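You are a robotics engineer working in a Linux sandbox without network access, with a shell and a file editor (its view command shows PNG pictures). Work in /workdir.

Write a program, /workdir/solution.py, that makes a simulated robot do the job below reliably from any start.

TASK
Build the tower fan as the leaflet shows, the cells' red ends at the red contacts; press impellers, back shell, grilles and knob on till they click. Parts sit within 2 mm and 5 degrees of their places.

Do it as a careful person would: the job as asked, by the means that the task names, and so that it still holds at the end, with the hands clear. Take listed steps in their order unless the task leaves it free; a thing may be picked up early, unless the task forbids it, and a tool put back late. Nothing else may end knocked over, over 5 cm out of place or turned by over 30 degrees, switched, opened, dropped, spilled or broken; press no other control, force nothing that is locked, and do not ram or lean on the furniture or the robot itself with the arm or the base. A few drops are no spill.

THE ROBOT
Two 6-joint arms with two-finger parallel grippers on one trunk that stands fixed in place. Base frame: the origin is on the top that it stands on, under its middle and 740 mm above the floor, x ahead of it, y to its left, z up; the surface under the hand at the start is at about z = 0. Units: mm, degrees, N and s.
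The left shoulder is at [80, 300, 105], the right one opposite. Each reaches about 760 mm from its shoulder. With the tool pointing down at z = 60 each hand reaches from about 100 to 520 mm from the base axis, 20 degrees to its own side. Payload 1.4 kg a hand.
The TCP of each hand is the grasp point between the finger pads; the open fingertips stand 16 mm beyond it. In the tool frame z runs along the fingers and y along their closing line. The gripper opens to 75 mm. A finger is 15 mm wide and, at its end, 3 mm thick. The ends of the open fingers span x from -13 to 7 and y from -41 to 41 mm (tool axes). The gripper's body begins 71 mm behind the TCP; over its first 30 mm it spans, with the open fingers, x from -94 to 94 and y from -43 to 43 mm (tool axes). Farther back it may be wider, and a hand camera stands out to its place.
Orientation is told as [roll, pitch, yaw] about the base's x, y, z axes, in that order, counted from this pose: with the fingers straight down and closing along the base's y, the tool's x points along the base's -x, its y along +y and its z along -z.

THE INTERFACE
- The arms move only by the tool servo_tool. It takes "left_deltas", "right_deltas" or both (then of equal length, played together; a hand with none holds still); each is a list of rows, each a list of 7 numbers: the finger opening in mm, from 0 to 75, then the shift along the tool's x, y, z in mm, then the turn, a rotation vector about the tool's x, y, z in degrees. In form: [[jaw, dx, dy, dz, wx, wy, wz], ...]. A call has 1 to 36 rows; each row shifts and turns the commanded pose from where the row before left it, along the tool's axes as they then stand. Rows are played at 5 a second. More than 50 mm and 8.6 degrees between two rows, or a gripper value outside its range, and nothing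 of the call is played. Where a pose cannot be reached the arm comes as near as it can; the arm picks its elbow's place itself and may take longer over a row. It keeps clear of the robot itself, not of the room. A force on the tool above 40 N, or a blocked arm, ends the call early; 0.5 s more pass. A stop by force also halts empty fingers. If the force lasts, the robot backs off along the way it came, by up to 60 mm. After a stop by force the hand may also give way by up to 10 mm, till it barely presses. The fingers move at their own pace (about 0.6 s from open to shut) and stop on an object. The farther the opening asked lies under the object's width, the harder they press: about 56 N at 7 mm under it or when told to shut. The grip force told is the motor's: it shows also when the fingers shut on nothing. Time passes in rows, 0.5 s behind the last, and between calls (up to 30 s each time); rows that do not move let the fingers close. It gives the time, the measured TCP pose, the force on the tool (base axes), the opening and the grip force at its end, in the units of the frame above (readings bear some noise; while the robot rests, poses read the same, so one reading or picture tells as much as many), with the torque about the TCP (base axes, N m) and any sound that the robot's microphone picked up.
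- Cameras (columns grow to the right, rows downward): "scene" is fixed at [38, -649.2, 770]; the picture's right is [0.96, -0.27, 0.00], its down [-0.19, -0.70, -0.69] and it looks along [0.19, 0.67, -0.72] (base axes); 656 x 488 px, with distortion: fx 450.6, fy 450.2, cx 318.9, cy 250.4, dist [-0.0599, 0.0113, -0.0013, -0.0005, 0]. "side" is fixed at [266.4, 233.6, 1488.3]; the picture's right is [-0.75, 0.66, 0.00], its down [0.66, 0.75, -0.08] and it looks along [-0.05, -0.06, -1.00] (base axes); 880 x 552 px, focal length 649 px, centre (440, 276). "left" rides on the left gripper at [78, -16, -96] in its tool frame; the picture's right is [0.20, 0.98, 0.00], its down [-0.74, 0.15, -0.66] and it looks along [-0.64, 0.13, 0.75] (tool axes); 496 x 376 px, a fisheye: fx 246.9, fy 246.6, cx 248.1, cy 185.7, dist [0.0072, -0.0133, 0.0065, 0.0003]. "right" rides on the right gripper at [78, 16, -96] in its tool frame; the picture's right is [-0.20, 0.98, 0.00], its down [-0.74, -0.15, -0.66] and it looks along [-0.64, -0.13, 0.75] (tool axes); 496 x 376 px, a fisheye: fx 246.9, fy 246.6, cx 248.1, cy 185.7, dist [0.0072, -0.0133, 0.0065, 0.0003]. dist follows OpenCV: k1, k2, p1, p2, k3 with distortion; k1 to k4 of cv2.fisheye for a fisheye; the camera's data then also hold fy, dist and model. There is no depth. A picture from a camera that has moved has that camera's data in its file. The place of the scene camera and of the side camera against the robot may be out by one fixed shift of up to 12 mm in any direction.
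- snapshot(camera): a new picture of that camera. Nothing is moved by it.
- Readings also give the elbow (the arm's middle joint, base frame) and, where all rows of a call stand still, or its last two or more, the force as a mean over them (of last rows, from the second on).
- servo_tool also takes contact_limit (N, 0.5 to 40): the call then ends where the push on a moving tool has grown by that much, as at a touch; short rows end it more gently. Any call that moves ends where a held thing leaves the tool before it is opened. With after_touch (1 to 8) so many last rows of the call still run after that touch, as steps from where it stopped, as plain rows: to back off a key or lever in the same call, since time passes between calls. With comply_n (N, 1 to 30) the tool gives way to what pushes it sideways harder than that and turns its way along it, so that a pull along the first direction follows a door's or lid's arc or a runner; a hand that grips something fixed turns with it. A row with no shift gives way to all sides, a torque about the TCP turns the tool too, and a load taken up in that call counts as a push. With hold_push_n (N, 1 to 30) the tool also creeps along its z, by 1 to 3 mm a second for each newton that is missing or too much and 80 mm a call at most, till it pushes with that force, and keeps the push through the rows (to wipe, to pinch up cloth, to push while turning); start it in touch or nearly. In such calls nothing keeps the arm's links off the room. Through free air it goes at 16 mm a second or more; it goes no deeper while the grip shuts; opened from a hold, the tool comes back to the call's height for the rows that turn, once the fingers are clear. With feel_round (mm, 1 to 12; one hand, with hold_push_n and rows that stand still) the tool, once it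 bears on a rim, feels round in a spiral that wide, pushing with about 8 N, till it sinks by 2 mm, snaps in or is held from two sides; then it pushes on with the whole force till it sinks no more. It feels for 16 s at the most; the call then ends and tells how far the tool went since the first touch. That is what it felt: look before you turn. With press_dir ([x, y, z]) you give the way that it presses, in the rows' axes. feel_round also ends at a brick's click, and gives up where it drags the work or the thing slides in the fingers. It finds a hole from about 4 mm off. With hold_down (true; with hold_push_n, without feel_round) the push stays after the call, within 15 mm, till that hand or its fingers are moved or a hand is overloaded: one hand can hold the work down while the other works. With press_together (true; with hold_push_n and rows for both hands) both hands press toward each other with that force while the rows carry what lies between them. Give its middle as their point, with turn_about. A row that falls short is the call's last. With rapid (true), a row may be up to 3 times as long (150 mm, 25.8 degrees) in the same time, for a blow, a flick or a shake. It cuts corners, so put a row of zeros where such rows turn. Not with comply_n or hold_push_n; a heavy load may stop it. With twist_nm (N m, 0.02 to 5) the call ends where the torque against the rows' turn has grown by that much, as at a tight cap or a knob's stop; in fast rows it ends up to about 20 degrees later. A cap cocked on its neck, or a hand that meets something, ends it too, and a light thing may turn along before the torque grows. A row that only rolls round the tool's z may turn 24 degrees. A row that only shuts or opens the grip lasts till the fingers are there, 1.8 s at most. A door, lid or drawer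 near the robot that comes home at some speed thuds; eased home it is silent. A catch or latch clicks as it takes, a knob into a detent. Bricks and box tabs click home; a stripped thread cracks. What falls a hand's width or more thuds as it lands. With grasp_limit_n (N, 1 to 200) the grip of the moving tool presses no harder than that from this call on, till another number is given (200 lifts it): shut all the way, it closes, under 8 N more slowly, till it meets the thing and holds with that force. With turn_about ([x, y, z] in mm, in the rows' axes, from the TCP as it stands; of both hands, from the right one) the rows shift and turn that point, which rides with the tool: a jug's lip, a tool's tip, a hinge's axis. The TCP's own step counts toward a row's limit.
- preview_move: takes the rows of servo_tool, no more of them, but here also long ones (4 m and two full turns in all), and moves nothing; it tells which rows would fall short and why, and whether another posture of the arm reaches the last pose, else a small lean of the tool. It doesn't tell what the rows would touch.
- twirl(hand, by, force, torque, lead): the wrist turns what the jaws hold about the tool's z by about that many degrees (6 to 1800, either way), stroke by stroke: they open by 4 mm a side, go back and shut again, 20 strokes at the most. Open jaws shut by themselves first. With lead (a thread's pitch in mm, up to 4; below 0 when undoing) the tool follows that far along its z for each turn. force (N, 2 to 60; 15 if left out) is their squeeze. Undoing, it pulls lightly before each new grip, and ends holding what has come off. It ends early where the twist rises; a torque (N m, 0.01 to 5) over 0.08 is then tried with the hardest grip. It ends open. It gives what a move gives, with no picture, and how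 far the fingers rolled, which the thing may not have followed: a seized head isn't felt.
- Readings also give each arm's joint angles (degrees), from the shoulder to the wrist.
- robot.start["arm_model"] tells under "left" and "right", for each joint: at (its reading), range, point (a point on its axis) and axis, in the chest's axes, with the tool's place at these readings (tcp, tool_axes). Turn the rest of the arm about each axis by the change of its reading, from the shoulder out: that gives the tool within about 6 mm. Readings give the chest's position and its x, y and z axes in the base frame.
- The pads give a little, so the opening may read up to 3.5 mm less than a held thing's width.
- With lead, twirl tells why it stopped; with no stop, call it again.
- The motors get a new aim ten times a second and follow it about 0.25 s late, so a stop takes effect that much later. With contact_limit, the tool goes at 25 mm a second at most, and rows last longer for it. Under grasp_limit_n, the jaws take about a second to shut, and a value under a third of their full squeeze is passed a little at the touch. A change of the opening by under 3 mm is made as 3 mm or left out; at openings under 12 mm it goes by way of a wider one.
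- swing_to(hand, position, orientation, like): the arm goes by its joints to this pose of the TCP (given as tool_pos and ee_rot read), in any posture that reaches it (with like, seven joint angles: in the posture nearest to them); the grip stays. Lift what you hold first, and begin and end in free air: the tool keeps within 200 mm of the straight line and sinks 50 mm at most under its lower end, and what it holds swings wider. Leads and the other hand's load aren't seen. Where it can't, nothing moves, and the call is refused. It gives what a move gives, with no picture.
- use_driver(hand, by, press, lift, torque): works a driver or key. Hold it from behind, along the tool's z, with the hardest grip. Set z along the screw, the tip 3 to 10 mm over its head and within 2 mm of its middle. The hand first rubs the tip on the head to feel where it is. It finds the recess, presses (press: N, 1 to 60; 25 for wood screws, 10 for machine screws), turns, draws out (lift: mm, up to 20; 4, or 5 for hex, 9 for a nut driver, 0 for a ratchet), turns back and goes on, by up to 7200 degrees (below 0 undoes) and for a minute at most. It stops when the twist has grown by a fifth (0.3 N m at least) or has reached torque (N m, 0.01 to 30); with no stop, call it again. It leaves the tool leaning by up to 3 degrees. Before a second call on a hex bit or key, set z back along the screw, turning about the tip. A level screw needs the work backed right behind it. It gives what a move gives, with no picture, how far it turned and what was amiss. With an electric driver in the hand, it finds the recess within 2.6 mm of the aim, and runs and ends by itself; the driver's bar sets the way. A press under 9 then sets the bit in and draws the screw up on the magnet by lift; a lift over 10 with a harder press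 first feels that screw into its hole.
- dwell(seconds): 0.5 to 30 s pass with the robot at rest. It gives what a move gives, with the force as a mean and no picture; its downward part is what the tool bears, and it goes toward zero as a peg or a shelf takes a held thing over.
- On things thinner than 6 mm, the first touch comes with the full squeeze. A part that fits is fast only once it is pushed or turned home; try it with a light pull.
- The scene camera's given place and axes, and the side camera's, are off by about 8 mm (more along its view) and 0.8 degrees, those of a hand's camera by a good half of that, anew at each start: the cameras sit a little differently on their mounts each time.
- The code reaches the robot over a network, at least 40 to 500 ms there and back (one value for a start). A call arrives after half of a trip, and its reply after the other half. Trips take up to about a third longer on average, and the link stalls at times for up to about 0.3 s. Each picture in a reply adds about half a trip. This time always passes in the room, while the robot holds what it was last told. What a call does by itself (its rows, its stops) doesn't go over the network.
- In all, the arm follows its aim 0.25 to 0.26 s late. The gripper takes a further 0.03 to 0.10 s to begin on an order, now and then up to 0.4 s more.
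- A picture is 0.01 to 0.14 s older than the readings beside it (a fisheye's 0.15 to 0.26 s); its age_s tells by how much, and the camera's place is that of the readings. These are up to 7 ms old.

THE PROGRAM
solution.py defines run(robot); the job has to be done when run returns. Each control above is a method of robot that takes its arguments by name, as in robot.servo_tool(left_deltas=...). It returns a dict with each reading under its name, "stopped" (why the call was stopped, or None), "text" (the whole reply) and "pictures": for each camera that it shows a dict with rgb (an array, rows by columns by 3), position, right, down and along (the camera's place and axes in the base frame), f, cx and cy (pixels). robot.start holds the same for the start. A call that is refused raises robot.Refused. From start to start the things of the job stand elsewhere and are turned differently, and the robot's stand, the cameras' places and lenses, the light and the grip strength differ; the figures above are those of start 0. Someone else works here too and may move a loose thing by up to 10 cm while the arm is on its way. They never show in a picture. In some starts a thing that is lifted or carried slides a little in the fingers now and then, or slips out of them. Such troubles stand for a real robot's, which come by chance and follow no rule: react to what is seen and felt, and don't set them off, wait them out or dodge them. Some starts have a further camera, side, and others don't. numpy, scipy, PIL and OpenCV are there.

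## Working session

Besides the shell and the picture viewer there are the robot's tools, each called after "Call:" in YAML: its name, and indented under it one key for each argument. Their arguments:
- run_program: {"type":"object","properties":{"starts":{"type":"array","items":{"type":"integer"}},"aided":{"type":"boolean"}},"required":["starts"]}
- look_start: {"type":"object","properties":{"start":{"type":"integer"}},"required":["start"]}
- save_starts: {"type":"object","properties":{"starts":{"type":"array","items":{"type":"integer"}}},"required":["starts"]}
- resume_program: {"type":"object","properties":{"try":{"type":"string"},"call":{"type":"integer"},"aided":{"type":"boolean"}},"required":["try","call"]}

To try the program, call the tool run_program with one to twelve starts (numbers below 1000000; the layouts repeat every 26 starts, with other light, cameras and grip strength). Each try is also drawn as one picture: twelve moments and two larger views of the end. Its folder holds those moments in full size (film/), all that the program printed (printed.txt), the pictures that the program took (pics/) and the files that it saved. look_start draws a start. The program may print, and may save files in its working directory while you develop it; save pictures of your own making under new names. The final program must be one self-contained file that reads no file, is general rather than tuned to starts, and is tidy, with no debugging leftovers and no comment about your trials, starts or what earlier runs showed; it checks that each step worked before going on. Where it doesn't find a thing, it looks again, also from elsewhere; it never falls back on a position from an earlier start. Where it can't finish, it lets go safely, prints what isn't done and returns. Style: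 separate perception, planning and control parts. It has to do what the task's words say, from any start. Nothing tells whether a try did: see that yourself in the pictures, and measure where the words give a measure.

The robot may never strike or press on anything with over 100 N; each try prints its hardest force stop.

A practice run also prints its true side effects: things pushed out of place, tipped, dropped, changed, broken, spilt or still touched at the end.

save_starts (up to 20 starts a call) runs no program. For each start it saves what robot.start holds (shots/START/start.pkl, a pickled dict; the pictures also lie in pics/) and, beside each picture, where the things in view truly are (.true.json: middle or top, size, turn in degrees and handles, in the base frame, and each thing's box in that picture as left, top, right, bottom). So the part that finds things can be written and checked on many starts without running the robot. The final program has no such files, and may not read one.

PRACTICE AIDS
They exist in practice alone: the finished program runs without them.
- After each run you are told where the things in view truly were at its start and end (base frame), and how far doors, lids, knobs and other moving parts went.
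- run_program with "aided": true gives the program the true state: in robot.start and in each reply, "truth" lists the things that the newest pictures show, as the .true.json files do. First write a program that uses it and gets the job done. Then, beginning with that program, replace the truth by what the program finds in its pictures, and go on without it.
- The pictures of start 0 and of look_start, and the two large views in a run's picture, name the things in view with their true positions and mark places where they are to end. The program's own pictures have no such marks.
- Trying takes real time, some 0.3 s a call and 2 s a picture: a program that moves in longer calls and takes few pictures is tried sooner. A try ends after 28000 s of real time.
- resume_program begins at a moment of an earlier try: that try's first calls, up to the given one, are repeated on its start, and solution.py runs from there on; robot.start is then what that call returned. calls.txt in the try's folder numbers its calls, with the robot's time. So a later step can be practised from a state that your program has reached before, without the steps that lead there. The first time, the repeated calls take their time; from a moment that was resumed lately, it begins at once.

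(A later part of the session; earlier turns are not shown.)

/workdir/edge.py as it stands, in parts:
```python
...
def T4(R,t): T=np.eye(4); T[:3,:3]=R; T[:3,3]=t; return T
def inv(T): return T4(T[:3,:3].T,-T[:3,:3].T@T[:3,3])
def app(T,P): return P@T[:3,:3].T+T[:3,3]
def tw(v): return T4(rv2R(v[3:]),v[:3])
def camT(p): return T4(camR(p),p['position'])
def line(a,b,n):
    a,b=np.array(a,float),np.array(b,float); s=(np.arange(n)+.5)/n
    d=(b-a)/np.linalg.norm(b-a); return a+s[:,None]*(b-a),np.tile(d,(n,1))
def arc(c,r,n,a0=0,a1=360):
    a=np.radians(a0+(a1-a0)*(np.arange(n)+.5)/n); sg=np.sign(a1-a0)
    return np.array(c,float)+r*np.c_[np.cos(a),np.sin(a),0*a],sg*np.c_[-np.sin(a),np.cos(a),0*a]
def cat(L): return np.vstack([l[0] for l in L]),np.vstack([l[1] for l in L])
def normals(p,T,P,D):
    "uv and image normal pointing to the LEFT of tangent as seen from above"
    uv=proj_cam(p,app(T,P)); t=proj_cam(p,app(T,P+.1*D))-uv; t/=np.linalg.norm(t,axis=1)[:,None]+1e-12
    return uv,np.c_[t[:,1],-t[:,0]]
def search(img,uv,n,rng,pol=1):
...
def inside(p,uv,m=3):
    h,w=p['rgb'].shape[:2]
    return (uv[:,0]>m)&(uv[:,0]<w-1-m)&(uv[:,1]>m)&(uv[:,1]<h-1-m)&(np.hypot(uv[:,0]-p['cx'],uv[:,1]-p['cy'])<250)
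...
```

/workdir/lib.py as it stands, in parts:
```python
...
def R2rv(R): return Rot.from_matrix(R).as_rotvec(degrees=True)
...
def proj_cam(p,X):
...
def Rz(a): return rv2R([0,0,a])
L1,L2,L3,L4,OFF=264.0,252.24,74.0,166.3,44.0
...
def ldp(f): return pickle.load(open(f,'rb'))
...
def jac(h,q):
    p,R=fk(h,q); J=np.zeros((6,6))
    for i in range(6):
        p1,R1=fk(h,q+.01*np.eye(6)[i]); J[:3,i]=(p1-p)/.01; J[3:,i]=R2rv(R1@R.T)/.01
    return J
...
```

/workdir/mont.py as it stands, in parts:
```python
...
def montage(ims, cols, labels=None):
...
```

View /workdir/v/a.png

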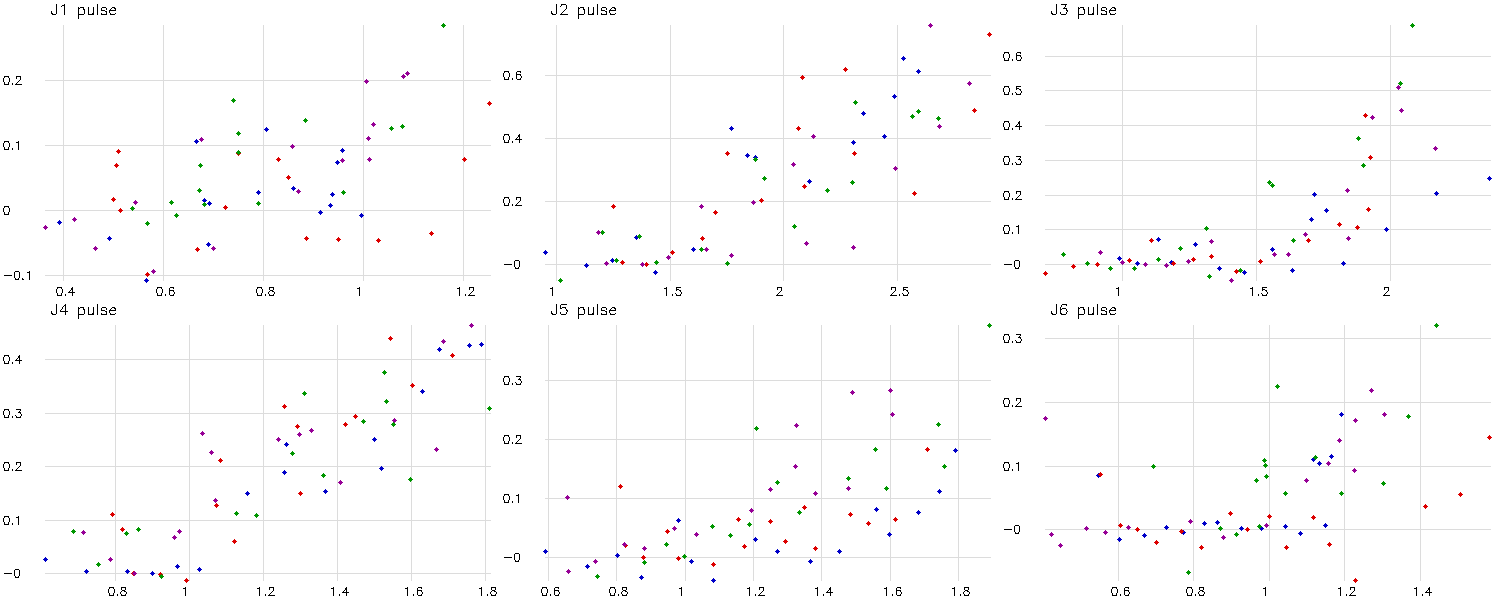

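```bash
cd /workdir
cat > cal1.py <<'E'
from edge import *; from mont import *; import glob,sys
np.set_printoptions(precision=2,suppress=True,linewidth=150)
x0,xe,w1,pitch,rw,xb,wall,W=-153.7,123.5,-.5,62,25.65,-31,2.7,30.15
P,Dr=cat([line((x0+3,-W,0),(xe,-W,0),90),arc((xe,0,0),W,30,-90,90),line((xe,W,0),(x0+3,W,0),90),line((x0,W-3,0),(x0,-W+3,0),18),
      line((xb-1,-W+wall,0),(x0+4,-W+wall,0),40),line((x0+wall,-W+4,0),(x0+wall,W-4,0),16),line((x0+4,W-wall,0),(xb-1,W-wall,0),40),line((xb,W-4,0),(xb,-W+4,0),16)]+
      [arc((w1+k*pitch,0,0),rw,50,360,0) for k in range(3)]+[line((x+3,5.5,5.25),(x-3,5.5,5.25),2) for x in(-49.4,-97.6)])
FM=np.zeros((376,496),np.uint8); cv2.fillPoly(FM,[np.array([(163,132),(168,140),(143,376),(30,376),(35,250)]),np.array([(303,158),(312,160),(405,300),(400,376),(285,376)])],1); FM[300:]=1
FM=cv2.dilate(FM,np.ones((9,9)))
def fit(p,h,T0,wide=14):
    fm=FM if h=='left' else FM[:,::-1]
    img=gaussian_filter(p['rgb'][:,:,2].astype(float),.6)
    gy,gx=np.gradient(gaussian_filter(img,1.8)); gx*=fm==0; gy*=fm==0; c=[]
    sh=np.array([(dx,dy,0) for dx in np.arange(-wide,wide+1,2.) for dy in np.arange(-wide,wide+1,2.)])
    for yaw in (-4,-2,0,2,4):
      for dz in (-6,0,6):
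        T1=T0@tw([0,0,dz,0,0,yaw]); uv,n=normals(p,T1,P[::3],Dr[::3])
        uv=proj_cam(p,app(T1,(P[::3][None]+sh[:,None]).reshape(-1,3))); ok=inside(p,uv); q=np.clip(np.round(uv).astype(int),0,[495,375]); n=np.tile(n,(len(sh),1))
        sc=(np.clip(gx[q[:,1],q[:,0]]*n[:,0]+gy[q[:,1],q[:,0]]*n[:,1],-4,4)*ok).reshape(len(sh),-1).sum(1); k=np.argmax(sc); c.append((sc[k],T1@tw([*sh[k],0,0,0])))
    c.sort(key=lambda a:-a[0]); best=(-1,)
    for _,T in c[:3]:
        for rng in (8,6,4,3,2,2):
            uv,n=normals(p,T,P,Dr); ok=inside(p,uv); q=np.clip(np.round(uv).astype(int),0,[495,375]); ok&=fm[q[:,1],q[:,0]]==0
            s,st=search(img,uv,n,rng); nv=ok.sum(); ok&=st>4; m=(uv+s[:,None]*n)[ok]; n=n[ok]; Q=P[ok]
            r=least_squares(lambda v:np.sum((proj_cam(p,app(T@tw(v),Q))-m)*n,1),np.zeros(6),loss='cauchy',f_scale=rng/5,max_nfev=6); T=T@tw(r.x)
        g=(abs(r.fun)<.5).sum()
        if g>best[0]: best=(g,T,nv,np.linalg.inv(r.jac.T@r.jac)*.25**2)
    return best
if __name__=='__main__':
  for run,S in (('008_start1',T4(Rz(-88),[245,-30,25])),('008_start8',T4(Rz(-90),[282,-25,25]))):
    out=[]
    for h in ('left','right'):
        S1=S
        for n in range(24):
            d=ldp(f'runs/{run}/cal_{h}{n}.pkl'); p=d['pic']
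            g,T,nv,C=fit(p,h,inv(camT(p))@S1,30 if not out else 20); Wd=camT(p)@T
            if g>.7*nv: out.append(dict(h=h,r=d['r'],cam=camT(p),T=T,C=C))
            if g>.7*nv and len(out)==1: S1=S=T4(Rz(R2rv(Wd[:3,:3])[2]),[*Wd[:2,3],25])
            if n<3 or g<=.7*nv: print(h,n,g,nv,Wd[:3,3],R2rv(Wd[:3,:3]@Rz(90)),np.sqrt(np.diag(C)))
    pickle.dump(out,open(f'cal_{run}.pkl','wb')); print(len(out))
E
export OMP_NUM_THREADS=1; time python3 cal1.py
```

```text
left 0 323 347 [226.56 -46.09  24.87] [-1.63  2.13 -0.59] [0.06 0.03 0.09 0.32 0.06 0.01]
left 1 276 353 [236.24 -46.6   27.51] [-1.55  0.   -0.13] [0.05 0.04 0.08 0.09 0.05 0.03]
left 2 220 265 [237.69 -34.03  23.54] [ 0.72 -0.18  0.52] [0.05 0.12 0.26 0.19 0.11 0.05]
left 9 308 462 [233.13 -49.29  28.42] [-1.62 -0.38 -0.47] [0.07 0.04 0.08 0.12 0.04 0.03]
left 16 325 494 [235.9  -37.82  26.12] [ 0.43 -0.28  0.14] [0.06 0.04 0.09 0.42 0.04 0.02]
left 21 148 221 [236.39 -47.12  27.27] [-1.57  0.03 -0.6 ] [0.1  0.2  0.34 0.16 0.12 0.09]
right 0 275 394 [229.62 -30.74  28.03] [ 3.69 -2.57 -1.25] [0.04 0.04 0.09 0.12 0.04 0.02]
right 1 430 494 [225.26 -32.7   24.02] [ 2.37 -2.58 -1.46] [0.04 0.02 0.04 0.1  0.02 0.01]
right 2 242 310 [228.03 -32.43  23.11] [ 3.56 -5.07 -1.52] [0.06 0.04 0.11 0.5  0.08 0.02]
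right 8 273 395 [234.31 -31.87  28.1 ] [ 3.64 -1.63 -1.6 ] [0.06 0.05 0.13 0.17 0.04 0.03]
right 9 201 320 [226.47 -28.74  27.43] [ 4.93 -1.25 -1.11] [0.08 0.06 0.2  0.2  0.07 0.04]
42
left 0 197 352 [279.08 -44.23  26.7 ] [ 3.08  0.25 -1.52] [0.1  0.03 0.17 0.29 0.08 0.02]
left 1 332 415 [285.46  14.12  29.26] [ 2.42  1.3  -0.98] [0.09 0.16 0.18 0.1  0.06 0.05]
left 2 262 381 [291.22  23.34  27.17] [ 2.5   1.36 -0.61] [0.05 0.12 0.14 0.09 0.06 0.06]
left 3 240 376 [287.26  20.51  26.53] [ 2.23  1.8  -1.51] [0.06 0.11 0.13 0.1  0.05 0.05]
left 16 296 436 [290.29  14.7   31.57] [ 2.27  1.42 -0.93] [0.06 0.12 0.09 0.08 0.05 0.06]
left 17 297 444 [291.09  16.91  30.92] [ 2.44  1.61 -0.65] [0.06 0.07 0.06 0.07 0.03 0.03]
left 21 160 234 [285.43  14.52  32.24] [ 2.01  0.9  -1.36] [0.13 0.17 0.31 0.16 0.1  0.07]
right 0 170 268 [269.62  23.88  48.08] [ 6.57 -1.32 -1.53] [0.22 0.05 0.15 0.25 0.14 0.04]
right 1 254 358 [266.45  27.77  32.63] [ 5.53 -3.2  -2.85] [0.05 0.05 0.19 0.26 0.1  0.04]
right 2 135 290 [281.13  28.44  32.9 ] [ 1.74 -2.32 -5.27] [0.1  0.21 0.25 0.23 0.08 0.06]
right 3 167 336 [277.92  31.37  33.6 ] [ 4.07 -4.11 -3.18] [0.08 0.27 0.39 0.22 0.09 0.07]
right 4 257 418 [262.07  34.72  35.2 ] [ 6.7  -0.37 -1.63] [0.05 0.06 0.1  0.09 0.05 0.03]
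right 8 252 440 [260.05  28.67  34.22] [ 7.26 -0.21 -2.07] [0.08 0.08 0.14 0.13 0.05 0.04]
right 10 298 464 [267.16  21.68  33.62] [ 5.27 -2.03 -2.79] [0.04 0.03 0.08 0.29 0.04 0.02]
right 11 286 448 [267.32  22.54  32.7 ] [ 4.95 -1.98 -2.7 ] [0.06 0.04 0.11 0.33 0.05 0.02]
right 12 281 434 [264.61  34.59  39.52] [ 6.67 -0.76 -1.9 ] [0.06 0.07 0.07 0.07 0.04 0.03]
right 16 298 471 [272.6   33.7   41.29] [ 6.45 -1.47 -2.27] [0.05 0.05 0.07 0.08 0.03 0.03]
right 17 224 337 [277.81  31.78  50.39] [ 6.23 -0.93 -2.34] [0.05 0.1  0.13 0.08 0.08 0.06]
right 18 182 446 [299.58  33.79  26.32] [  4.75 -17.29  -2.07] [0.18 0.12 0.26 0.23 0.1  0.05]
right 19 264 469 [279.99  26.33  46.69] [ 4.85 -3.11 -1.46] [0.11 0.09 0.12 0.11 0.05 0.04]
30
real	0m45.068s
user	0m42.136s
sys	0m2.784s
```

```bash
cd /workdir && ls && cat lib.py
```

```text
__pycache__
an1.py
an2.py
ba1.py
cal1.py
cal_008_start1.pkl
cal_008_start8.pkl
edge.py
fkfit.py
lib.py
mont.py
pics
plot.py
runs
shellT.pkl
shots
solution.py
start0
sweep.py
truths.py
v
import numpy as np, cv2, pickle
from scipy.spatial.transform import Rotation as Rot
R0=np.diag([-1.,1.,-1.])
def rpy2R(r): return Rot.from_euler('xyz',r,degrees=True).as_matrix()@R0
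def R2rpy(R): return Rot.from_matrix(R@R0).as_euler('xyz',degrees=True)
def rv2R(v): return Rot.from_rotvec(np.array(v,float),degrees=True).as_matrix()
def R2rv(R): return Rot.from_matrix(R).as_rotvec(degrees=True)
def camR(p):
    M=np.array([p['right'],p['down'],p['along']],float).T
    u,s,vt=np.linalg.svd(M); return u@vt
def proj_cam(p,X):
    X=np.atleast_2d(X); m=p.get('model'); fy=p.get('fy',p['f'])
    if m=='fisheye':
        r=np.hypot(X[:,0],X[:,1])+1e-12; th=np.arctan2(r,X[:,2]); k=p['dist']; t2=th*th
        d=th*(1+t2*(k[0]+t2*(k[1]+t2*(k[2]+t2*k[3]))))
        return np.c_[p['f']*d*X[:,0]/r+p['cx'],fy*d*X[:,1]/r+p['cy']]
    x=X[:,0]/X[:,2]; y=X[:,1]/X[:,2]
    if m=='radial':
        k1,k2,p1,p2,k3=p['dist']; r2=x*x+y*y; g=1+r2*(k1+r2*(k2+r2*k3))
        x,y=x*g+2*p1*x*y+p2*(r2+2*x*x),y*g+p1*(r2+2*y*y)+2*p2*x*y
    return np.c_[p['f']*x+p['cx'],fy*y+p['cy']]
def proj(p,X): return proj_cam(p,(np.atleast_2d(X)-p['position'])@camR(p))
def ray_cam(p,uv):
    uv=np.atleast_2d(np.array(uv,float)); m=p.get('model'); fy=p.get('fy',p['f'])
    x=(uv[:,0]-p['cx'])/p['f']; y=(uv[:,1]-p['cy'])/fy
    if m=='fisheye':
        d=np.hypot(x,y)+1e-12; th=d.copy(); k=p['dist']
        for _ in range(8):
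            t2=th*th; th=d/(1+t2*(k[0]+t2*(k[1]+t2*(k[2]+t2*k[3]))))
        return np.c_[np.sin(th)*x/d,np.sin(th)*y/d,np.cos(th)]
    if m=='radial':
        k1,k2,p1,p2,k3=p['dist']; a,b=x.copy(),y.copy()
        for _ in range(10):
            r2=a*a+b*b; g=1+r2*(k1+r2*(k2+r2*k3))
            a,b=(x-2*p1*a*b-p2*(r2+2*a*a))/g,(y-p1*(r2+2*b*b)-2*p2*a*b)/g
        x,y=a,b
    v=np.c_[x,y,np.ones_like(x)]; return v/np.linalg.norm(v,axis=1)[:,None]
def ray(p,uv): return ray_cam(p,uv)@camR(p).T
def onz(p,uv,z):
    d=ray(p,uv); return p['position']+d*((z-p['position'][2])/d[:,2])[:,None]
def tri(obs):
    A=np.zeros((3,3)); b=np.zeros(3)
    for p,uv in obs:
        d=ray(p,uv)[0]; M=np.eye(3)-np.outer(d,d); A+=M; b+=M@p['position']
    return np.linalg.solve(A,b)
def shot(i): return pickle.load(open(f'/workdir/shots/{i}/start.pkl','rb'))

def Rx(a): return rv2R([a,0,0])
def Ry(a): return rv2R([0,a,0])
def Rz(a): return rv2R([0,0,a])
L1,L2,L3,L4,OFF=264.0,252.24,74.0,166.3,44.0
BASE={'left':np.array([60.,300,105]),'right':np.array([60.,-300,105])}
SG={'left':1,'right':-1}
def fk(h,q):
    q1,q2,q3,q4,q5,q6=q; s=SG[h]; A=Rz(-s*q1)
    r=np.radians
    j4=np.array([20+L1*np.sin(r(q2))+L2*np.cos(r(103.76-q2-q3)),0,L1*np.cos(r(q2))+L2*np.sin(r(103.76-q2-q3))])
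    P=Ry(q2+q3+q4-180); W=j4+P@[0,0,-L3]
    R=A@P@Rx(s*(q5-90))@Rz(s*q6)@R0
    return BASE[h]+A@W+R@[OFF,0,L4],R
LO=np.array([-148,-88,2,-88,2,-118.]); HI=np.array([173,118,175,88,178,118.])
def ik(h,p,R):
    s=SG[h]; W=np.array(p)-R@[OFF,0,L4]-BASE[h]; phi=np.degrees(np.arctan2(W[1],W[0]))
    th,rho,psi=Rot.from_matrix(Rz(-phi)@R@R0).as_euler('YXZ',degrees=True)
    j4=np.array([np.hypot(W[0],W[1])-20,0,W[2]])-Ry(th)@[0,0,-L3]
    d=np.hypot(j4[0],j4[2])
    if d>L1+L2-1 or d<30: return None
    q2=np.degrees(np.arctan2(j4[0],j4[2])-np.arccos((L1*L1+d*d-L2*L2)/(2*L1*d)))
    e=np.degrees(np.arctan2(j4[2]-L1*np.cos(np.radians(q2)),j4[0]-L1*np.sin(np.radians(q2))))
    q3=103.76-q2-e
    return np.array([-s*phi,q2,q3,th+180-q2-q3,90+s*rho,s*psi])
def margin(h,p,R):
    q=ik(h,p,R)
    return -99 if q is None else min((q-LO).min(),(HI-q).min())
def q6of(r,h): q=r[h+'_joint angles']; return np.array([q[0],q[1],q[3],q[4],q[5],q[6]])
class Arm:
    def __init__(s,robot,h):
        s.rb=robot; s.h=h; s.r=robot.start; s.p,s.R=s.meas(); s.jaw=75
    def meas(s): return np.array(s.r[s.h+'_tool_pos'],float),rpy2R(s.r[s.h+'_ee_rot'])
    def rows(s,p,R,jaw,step=30,astep=8):
        rv=R2rv(s.R.T@R); n=int(max(1,np.ceil(np.linalg.norm(p-s.p)/step),np.ceil(np.linalg.norm(rv)/astep)))
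        d=(p-s.p)/n; out=[]
        for k in range(n):
            out.append([jaw]+list(s.R.T@d)+list(rv/n)); s.R=s.R@rv2R(rv/n)
        s.p=np.array(p,float); return [[float(x) for x in r] for r in out]
    def go(s,p,R=None,jaw=None,step=30,astep=8,still=0,**kw):
        if jaw is not None: s.jaw=jaw
        R=s.R if R is None else R; p=np.array(p,float)
        m=margin(s.h,p,R)
        if m<1: print('  LOW MARGIN skip',p,m,ik(s.h,p,R)); return None
        rows=s.rows(p,R,s.jaw,step,astep)+[[s.jaw,0,0,0,0,0,0]]*still
        for i in range(0,len(rows),36):
            s.r=s.rb.servo_tool(**{s.h+'_deltas':rows[i:i+36]},**kw)
            for k in s.r:
                if 'reach' in k: print('  ',k,s.r[k])
            if s.r['stopped']: print('  stopped',s.r['stopped']); break
        return s.r
    def show(s,tag=''):
        p,R=s.meas(); q=q6of(s.r,s.h); qc=ik(s.h,s.p,s.R)
        print(tag,'t',s.r['t'],'p',p,'dp',np.round(p-s.p,1),'dq',np.round(q-qc,1),'F',s.r[s.h+'_ft_force'],'T',s.r[s.h+'_torque'],'w',s.r[s.h+'_grip_width'])
    def snap(s,name=None):
        pic=s.rb.snapshot(camera=s.h)['pictures'][s.h]
        if name: pickle.dump(dict(pic=pic,r={k:v for k,v in s.r.items() if k not in('pictures','text')}),open(name+'.pkl','wb'))
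        return pic
CAM={'left':np.array([78.,-16,-96]),'right':np.array([78.,16,-96])}
def ldp(f): return pickle.load(open(f,'rb'))
def ortho(p,c,ex,ey,w,h,s=4,P=None):
    "rectify plane through c, axes ex (right), ey (down); w,h in mm"
    u,v=np.meshgrid((np.arange(w*s)-w*s/2)/s,(np.arange(h*s)-h*s/2)/s)
    X=np.array(c,float)+u.reshape(-1,1)*np.array(ex)+v.reshape(-1,1)*np.array(ey)
    uv=(proj(p,X) if P is None else P(X)).astype(np.float32).reshape(h*s,w*s,2)
    return cv2.remap(p['rgb'][:,:,::-1].copy(),uv[...,0],uv[...,1],cv2.INTER_CUBIC)
def grid(im,s,step=10):
    im=im.copy(); h,w=im.shape[:2]
    for k in range(-40,41):
        x=int(w/2+k*step*s); y=int(h/2+k*step*s)
        if 0<=x<w: im[:12,x]=(0,255,255); im[::8,x]=(0,255,255); cv2.putText(im,str(k*step),(x-8,24),0,0.35,(0,255,255))
        if 0<=y<h: im[y,:12]=(0,255,255); im[y,::8]=(0,255,255); cv2.putText(im,str(k*step),(12,y+4),0,0.35,(0,255,255))
    return im
def jac(h,q):
    p,R=fk(h,q); J=np.zeros((6,6))
    for i in range(6):
        p1,R1=fk(h,q+.01*np.eye(6)[i]); J[:3,i]=(p1-p)/.01; J[3:,i]=R2rv(R1@R.T)/.01
    return J
def qfine(r,h):
    q=q6of(r,h); p,R=fk(h,q); J=jac(h,q); w=np.r_[[1/.1]*3,[1/.04]*3]
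    e=np.r_[r[h+'_tool_pos']-p,R2rv(rpy2R(r[h+'_ee_rot'])@R.T)]
    return q+np.linalg.lstsq(np.vstack([J*w[:,None],np.eye(6)/.035]),np.r_[e*w,np.zeros(6)],rcond=None)[0]
def jrows(a,qs):
    out=[]
    for q in qs:
        p,R=fk(a.h,q); out+=a.rows(p,R,a.jaw,49,8.5)
    return out
```

```bash
cd /workdir && cat edge.py cal1.py truths.py mont.py plot.py && cat solution.py
```

```text
from lib import *
from scipy.ndimage import map_coordinates, gaussian_filter
from scipy.optimize import least_squares
def T4(R,t): T=np.eye(4); T[:3,:3]=R; T[:3,3]=t; return T
def inv(T): return T4(T[:3,:3].T,-T[:3,:3].T@T[:3,3])
def app(T,P): return P@T[:3,:3].T+T[:3,3]
def tw(v): return T4(rv2R(v[3:]),v[:3])
def camT(p): return T4(camR(p),p['position'])
def line(a,b,n):
    a,b=np.array(a,float),np.array(b,float); s=(np.arange(n)+.5)/n
    d=(b-a)/np.linalg.norm(b-a); return a+s[:,None]*(b-a),np.tile(d,(n,1))
def arc(c,r,n,a0=0,a1=360):
    a=np.radians(a0+(a1-a0)*(np.arange(n)+.5)/n); sg=np.sign(a1-a0)
    return np.array(c,float)+r*np.c_[np.cos(a),np.sin(a),0*a],sg*np.c_[-np.sin(a),np.cos(a),0*a]
def cat(L): return np.vstack([l[0] for l in L]),np.vstack([l[1] for l in L])
def normals(p,T,P,D):
    "uv and image normal pointing to the LEFT of tangent as seen from above"
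    uv=proj_cam(p,app(T,P)); t=proj_cam(p,app(T,P+.1*D))-uv; t/=np.linalg.norm(t,axis=1)[:,None]+1e-12
    return uv,np.c_[t[:,1],-t[:,0]]
def search(img,uv,n,rng,pol=1):
    s=np.arange(-rng-1,rng+1.01,.5); t=np.c_[-n[:,1],n[:,0]]
    pr=0
    for o in (-1,0,1):
        q=uv[:,None]+s[None,:,None]*n[:,None]+o*t[:,None]
        pr=pr+map_coordinates(img,[q[...,1],q[...,0]],order=1,mode='nearest')/3
    g=(pr[:,2:]-pr[:,:-2]); s=s[1:-1]
    g=g*np.reshape(pol,(-1,1)) if np.any(pol) else abs(g)
    sc=g*np.exp(-.5*(s/rng)**2); pk=np.zeros_like(g,bool); pk[:,1:-1]=(g[:,1:-1]>=g[:,:-2])&(g[:,1:-1]>g[:,2:])
    k=np.argmax(np.where(pk,sc,-1),1); i=np.arange(len(k)); ok=pk[i,k]; k=np.clip(k,1,len(s)-2)
    a,b,c=g[i,k-1],g[i,k],g[i,k+1]; d=s[k]+.25*(a-c)/np.minimum(a-2*b+c,-1e-9)
    return d,np.where(ok,b,0)
def inside(p,uv,m=3):
    h,w=p['rgb'].shape[:2]
    return (uv[:,0]>m)&(uv[:,0]<w-1-m)&(uv[:,1]>m)&(uv[:,1]<h-1-m)&(np.hypot(uv[:,0]-p['cx'],uv[:,1]-p['cy'])<250)
def draw(p,uv,s=3,col=(0,0,255),im=None,g=.75):
    if im is None: im=cv2.resize((255*(p['rgb'][:,:,::-1]/255.)**g).astype(np.uint8),None,fx=s,fy=s,interpolation=cv2.INTER_CUBIC)
    for u,v in uv:
        if abs(u)<2000 and abs(v)<2000: cv2.circle(im,(int((u+.5)*s*16-8),int((v+.5)*s*16-8)),10,col,-1,cv2.LINE_AA,4)
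    return im
from edge import *; from mont import *; import glob,sys
np.set_printoptions(precision=2,suppress=True,linewidth=150)
x0,xe,w1,pitch,rw,xb,wall,W=-153.7,123.5,-.5,62,25.65,-31,2.7,30.15
P,Dr=cat([line((x0+3,-W,0),(xe,-W,0),90),arc((xe,0,0),W,30,-90,90),line((xe,W,0),(x0+3,W,0),90),line((x0,W-3,0),(x0,-W+3,0),18),
      line((xb-1,-W+wall,0),(x0+4,-W+wall,0),40),line((x0+wall,-W+4,0),(x0+wall,W-4,0),16),line((x0+4,W-wall,0),(xb-1,W-wall,0),40),line((xb,W-4,0),(xb,-W+4,0),16)]+
      [arc((w1+k*pitch,0,0),rw,50,360,0) for k in range(3)]+[line((x+3,5.5,5.25),(x-3,5.5,5.25),2) for x in(-49.4,-97.6)])
FM=np.zeros((376,496),np.uint8); cv2.fillPoly(FM,[np.array([(163,132),(168,140),(143,376),(30,376),(35,250)]),np.array([(303,158),(312,160),(405,300),(400,376),(285,376)])],1); FM[300:]=1
FM=cv2.dilate(FM,np.ones((9,9)))
def fit(p,h,T0,wide=14):
    fm=FM if h=='left' else FM[:,::-1]
    img=gaussian_filter(p['rgb'][:,:,2].astype(float),.6)
    gy,gx=np.gradient(gaussian_filter(img,1.8)); gx*=fm==0; gy*=fm==0; c=[]
    sh=np.array([(dx,dy,0) for dx in np.arange(-wide,wide+1,2.) for dy in np.arange(-wide,wide+1,2.)])
    for yaw in (-4,-2,0,2,4):
      for dz in (-6,0,6):
        T1=T0@tw([0,0,dz,0,0,yaw]); uv,n=normals(p,T1,P[::3],Dr[::3])
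        uv=proj_cam(p,app(T1,(P[::3][None]+sh[:,None]).reshape(-1,3))); ok=inside(p,uv); q=np.clip(np.round(uv).astype(int),0,[495,375]); n=np.tile(n,(len(sh),1))
        sc=(np.clip(gx[q[:,1],q[:,0]]*n[:,0]+gy[q[:,1],q[:,0]]*n[:,1],-4,4)*ok).reshape(len(sh),-1).sum(1); k=np.argmax(sc); c.append((sc[k],T1@tw([*sh[k],0,0,0])))
    c.sort(key=lambda a:-a[0]); best=(-1,)
    for _,T in c[:3]:
        for rng in (8,6,4,3,2,2):
            uv,n=normals(p,T,P,Dr); ok=inside(p,uv); q=np.clip(np.round(uv).astype(int),0,[495,375]); ok&=fm[q[:,1],q[:,0]]==0
            s,st=search(img,uv,n,rng); nv=ok.sum(); ok&=st>4; m=(uv+s[:,None]*n)[ok]; n=n[ok]; Q=P[ok]
            r=least_squares(lambda v:np.sum((proj_cam(p,app(T@tw(v),Q))-m)*n,1),np.zeros(6),loss='cauchy',f_scale=rng/5,max_nfev=6); T=T@tw(r.x)
        g=(abs(r.fun)<.5).sum()
        if g>best[0]: best=(g,T,nv,np.linalg.inv(r.jac.T@r.jac)*.25**2)
    return best
if __name__=='__main__':
  for run,S in (('008_start1',T4(Rz(-88),[245,-30,25])),('008_start8',T4(Rz(-90),[282,-25,25]))):
    out=[]
    for h in ('left','right'):
        S1=S
        for n in range(24):
            d=ldp(f'runs/{run}/cal_{h}{n}.pkl'); p=d['pic']
            g,T,nv,C=fit(p,h,inv(camT(p))@S1,30 if not out else 20); Wd=camT(p)@T
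            if g>.7*nv: out.append(dict(h=h,r=d['r'],cam=camT(p),T=T,C=C))
            if g>.7*nv and len(out)==1: S1=S=T4(Rz(R2rv(Wd[:3,:3])[2]),[*Wd[:2,3],25])
            if n<3 or g<=.7*nv: print(h,n,g,nv,Wd[:3,3],R2rv(Wd[:3,:3]@Rz(90)),np.sqrt(np.diag(C)))
    pickle.dump(out,open(f'cal_{run}.pkl','wb')); print(len(out))
import json,glob
def truth(i):
    T={}
    for f in glob.glob(f'/workdir/shots/{i}/pics/*.true.json'):
        for t in json.load(open(f))['things']:
            T[(t['name'],tuple(t.get('centre',t.get('top',[]))))]=t
    return sorted(T.values(),key=lambda t:t['name'])
if __name__=='__main__':
    for i in range(26):
        print('---',i)
        last=None
        for t in truth(i):
            if t['name']!=last: print(('\n' if last else '')+t['name'],t['size'],end=': ')
            last=t['name']
            ex={k:v for k,v in t.items() if k not in('name','centre','size','yaw','tilt','foot_top_z','box')}
            print(tuple(int(x) for x in t['centre']),int(t['yaw']),t['tilt'] or '',ex or '',end='; ')
        print()
import cv2, numpy as np, sys
def montage(ims, cols, labels=None):
    h=max(i.shape[0] for i in ims); w=max(i.shape[1] for i in ims)
    rows=(len(ims)+cols-1)//cols
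    M=np.zeros((rows*h,cols*w,3),np.uint8)
    for k,i in enumerate(ims):
        if i.ndim==2: i=cv2.cvtColor(i,cv2.COLOR_GRAY2BGR)
        M[k//cols*h:k//cols*h+i.shape[0],k%cols*w:k%cols*w+i.shape[1]]=i
        if labels: cv2.putText(M,str(labels[k]),(k%cols*w+4,k//cols*h+18),0,0.6,(0,255,255),2)
    return M
import cv2,numpy as np
COL=[(200,0,0),(0,0,220),(0,150,0),(150,0,150),(0,140,200),(0,0,0),(150,150,0)]
def plot(series,title='',w=480,h=300,lines=True):
    im=np.full((h,w,3),255,np.uint8)
    X=np.concatenate([np.array(s[0],float) for s in series]); Y=np.concatenate([np.array(s[1],float) for s in series])
    x0,x1,y0,y1=X.min(),X.max()+1e-6,Y.min(),Y.max()+1e-6
    f=lambda x,y:(int(45+(x-x0)/(x1-x0)*(w-55)),int(h-20-(y-y0)/(y1-y0)*(h-45)))
    def ticks(a,b):
        s=10**np.floor(np.log10((b-a)/2.5)); s*=1 if (b-a)/s<8 else 2 if (b-a)/s<16 else 5
        return np.arange(np.ceil(a/s)*s,b,s)
    for y in ticks(y0,y1): cv2.line(im,f(x0,y),f(x1,y),(220,220,220)); cv2.putText(im,f'{round(y,3):g}',(2,f(x0,y)[1]+4),0,.4,(0,0,0))
    for x in ticks(x0,x1): cv2.line(im,f(x,y0),f(x,y1),(220,220,220)); cv2.putText(im,f'{round(x,3):g}',(f(x,y0)[0]-8,h-5),0,.4,(0,0,0))
    for k,s in enumerate(series):
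        P=[f(x,y) for x,y in zip(*s)]
        for i,p in enumerate(P):
            cv2.circle(im,p,2,COL[k%7],-1)
            if i and lines: cv2.line(im,P[i-1],p,COL[k%7],1,cv2.LINE_AA)
    cv2.putText(im,title,(50,14),0,.5,(0,0,0)); return im
import os,sys,time
sys.path.insert(0,'/workdir')
from lib import *
def run(robot):
    L=Arm(robot,'left'); Rr=Arm(robot,'right'); A=[L,Rr]
    L.go([280,200,110],Rz(-70)@R0); Rr.go([280,-200,110],Rz(70)@R0)
    q0=[ik(a.h,a.p,a.R) for a in A]
    log=[]
    def play(tag,offs):
        rows={a.h+'_deltas':jrows(a,[q+o for o in offs]) for a,q in zip(A,q0)}
        r=robot.servo_tool(**rows)
        log.append(dict(tag=tag,offs=offs,q0=q0,r={k:v for k,v in r.items() if k not in('text','pictures')}))
        return [qfine(r,a.h)-q for a,q in zip(A,q0)]
    B=np.array([.45,1.1,.85,.7,.7,.55]); Z=np.zeros(6)
    rng=np.random.default_rng(0)
    for k in range(10):
        c=rng.uniform(-.5,.5,6); play('fast',[c-2*B-1.5]*2+[c]*2)
    for k in range(10):
        c=rng.uniform(-.5,.5,6); play('ramp',[c-2*B-1.5]*2+[c-1.5,c-.7,c]+[c])
    c=c-B
    for k in range(14):
        play('stiff',[c+B*rng.uniform(-.7,.7,6)]*5)
    q=play('x',[c-2*B-1.5]*2+[c]*2); c=np.mean(q,0)
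    for k in range(16):
        amp=1+.1*k
        q=play('pulse',[c+B*amp,c]); c=np.mean(q,0)
    pickle.dump(log,open('log.pkl','wb'))
    # calibration views
    yc=robot.start['truth'][12]['centre'][1]-25; xc=285 if yc>20 else 250
    for a,sg in ((L,1),(Rr,-1)):
        n=0; b=Rr if a is L else L
        b.go([250,-sg*330,130],R0)
        while n<24:
            tgt=np.array([xc,yc+rng.uniform(-110,110),25]); phi=np.degrees(np.arctan2(tgt[1]-sg*300,tgt[0]-60))
            R=Rz(phi)@Ry(rng.uniform(-25,10))@Rx(rng.uniform(-15,15))@Rz(rng.uniform(-100,100))@R0
            d=R@np.array([-.5+rng.uniform(0,.3),sg*.13,.85]); p=tgt-d/np.linalg.norm(d)*rng.uniform(150,200)-R@CAM[a.h]
            if p[2]<90 or margin(a.h,p,R)<5 or p[0]>400 or (p+R@CAM[a.h])[2]<130: continue
            if n%4==3:
                continue_=0
            q1=ik(a.h,a.p,a.R); q2=ik(a.h,p,R); m=int(np.ceil(abs(q2-q1).max()/7))+1
            path=[q1+(q2-q1)*t for t in np.linspace(0,1,m+1)[1:]]
            if min(fk(a.h,q)[0][2] for q in path)<85 or m>16: continue
            a.r=robot.servo_tool(**{a.h+'_deltas':jrows(a,path+[q2]*2)}); a.r['dir']=q2-q1; a.r['qc']=q2; a.snap(f'cal_{a.h}{n}'); n+=1
            if n%4==3:
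                a.r=robot.servo_tool(**{a.h+'_deltas':jrows(a,[q2+3.5*np.sign(q2-q1)]*2+[q2]*3)}); a.r['dir']=q1-q2; a.r['qc']=q2; a.snap(f'cal_{a.h}{n}'); n+=1
```

View /workdir/start0/pics/000_scene.png

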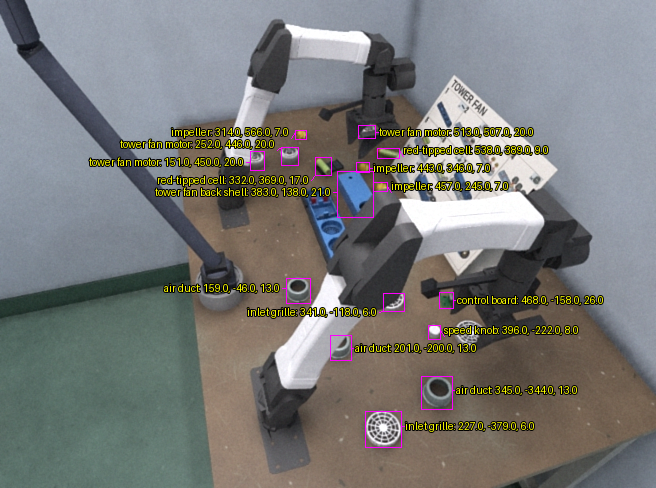

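```bash
cd /workdir && ls v runs runs/006_start0 && cat > t.py <<'E'
from lib import *; from mont import *
ims=[ldp(f'runs/006_start0/{n}.pkl')['pic']['rgb'][:,:,::-1] for n in ['L0','L2','L4','L6','R0','R3','R6','R9','R12']]
cv2.imwrite('v/a.png',montage(ims,3))
E
python3 t.py
```

```text
runs:
003_start0
004_start0
005_start0
006_start0
007_start1
007_start2
008_start1
008_start8

runs/006_start0:
L0.pkl
L1.pkl
L2.pkl
L3.pkl
L4.pkl
L5.pkl
L6.pkl
L7.pkl
L8.pkl
R0.pkl
R1.pkl
R10.pkl
R11.pkl
R12.pkl
R13.pkl
R14.pkl
R2.pkl
R3.pkl
R4.pkl
R5.pkl
R6.pkl
R7.pkl
R8.pkl
R9.pkl
calls.txt
film
film.png
leaf0.pkl
leaf1.pkl
leaf2.pkl
leaf3.pkl
leaf4.pkl
leaf5.pkl
pics
printed.txt
shell0.pkl
shell1.pkl
shell10.pkl
shell11.pkl
shell12.pkl
shell13.pkl
shell14.pkl
shell2.pkl
shell3.pkl
shell4.pkl
shell5.pkl
shell6.pkl
shell7.pkl
shell8.pkl
shell9.pkl
solution.py

v:
a.png
b.png
c.png
sc0.png
sc18.png
sc9.png
side.png
```

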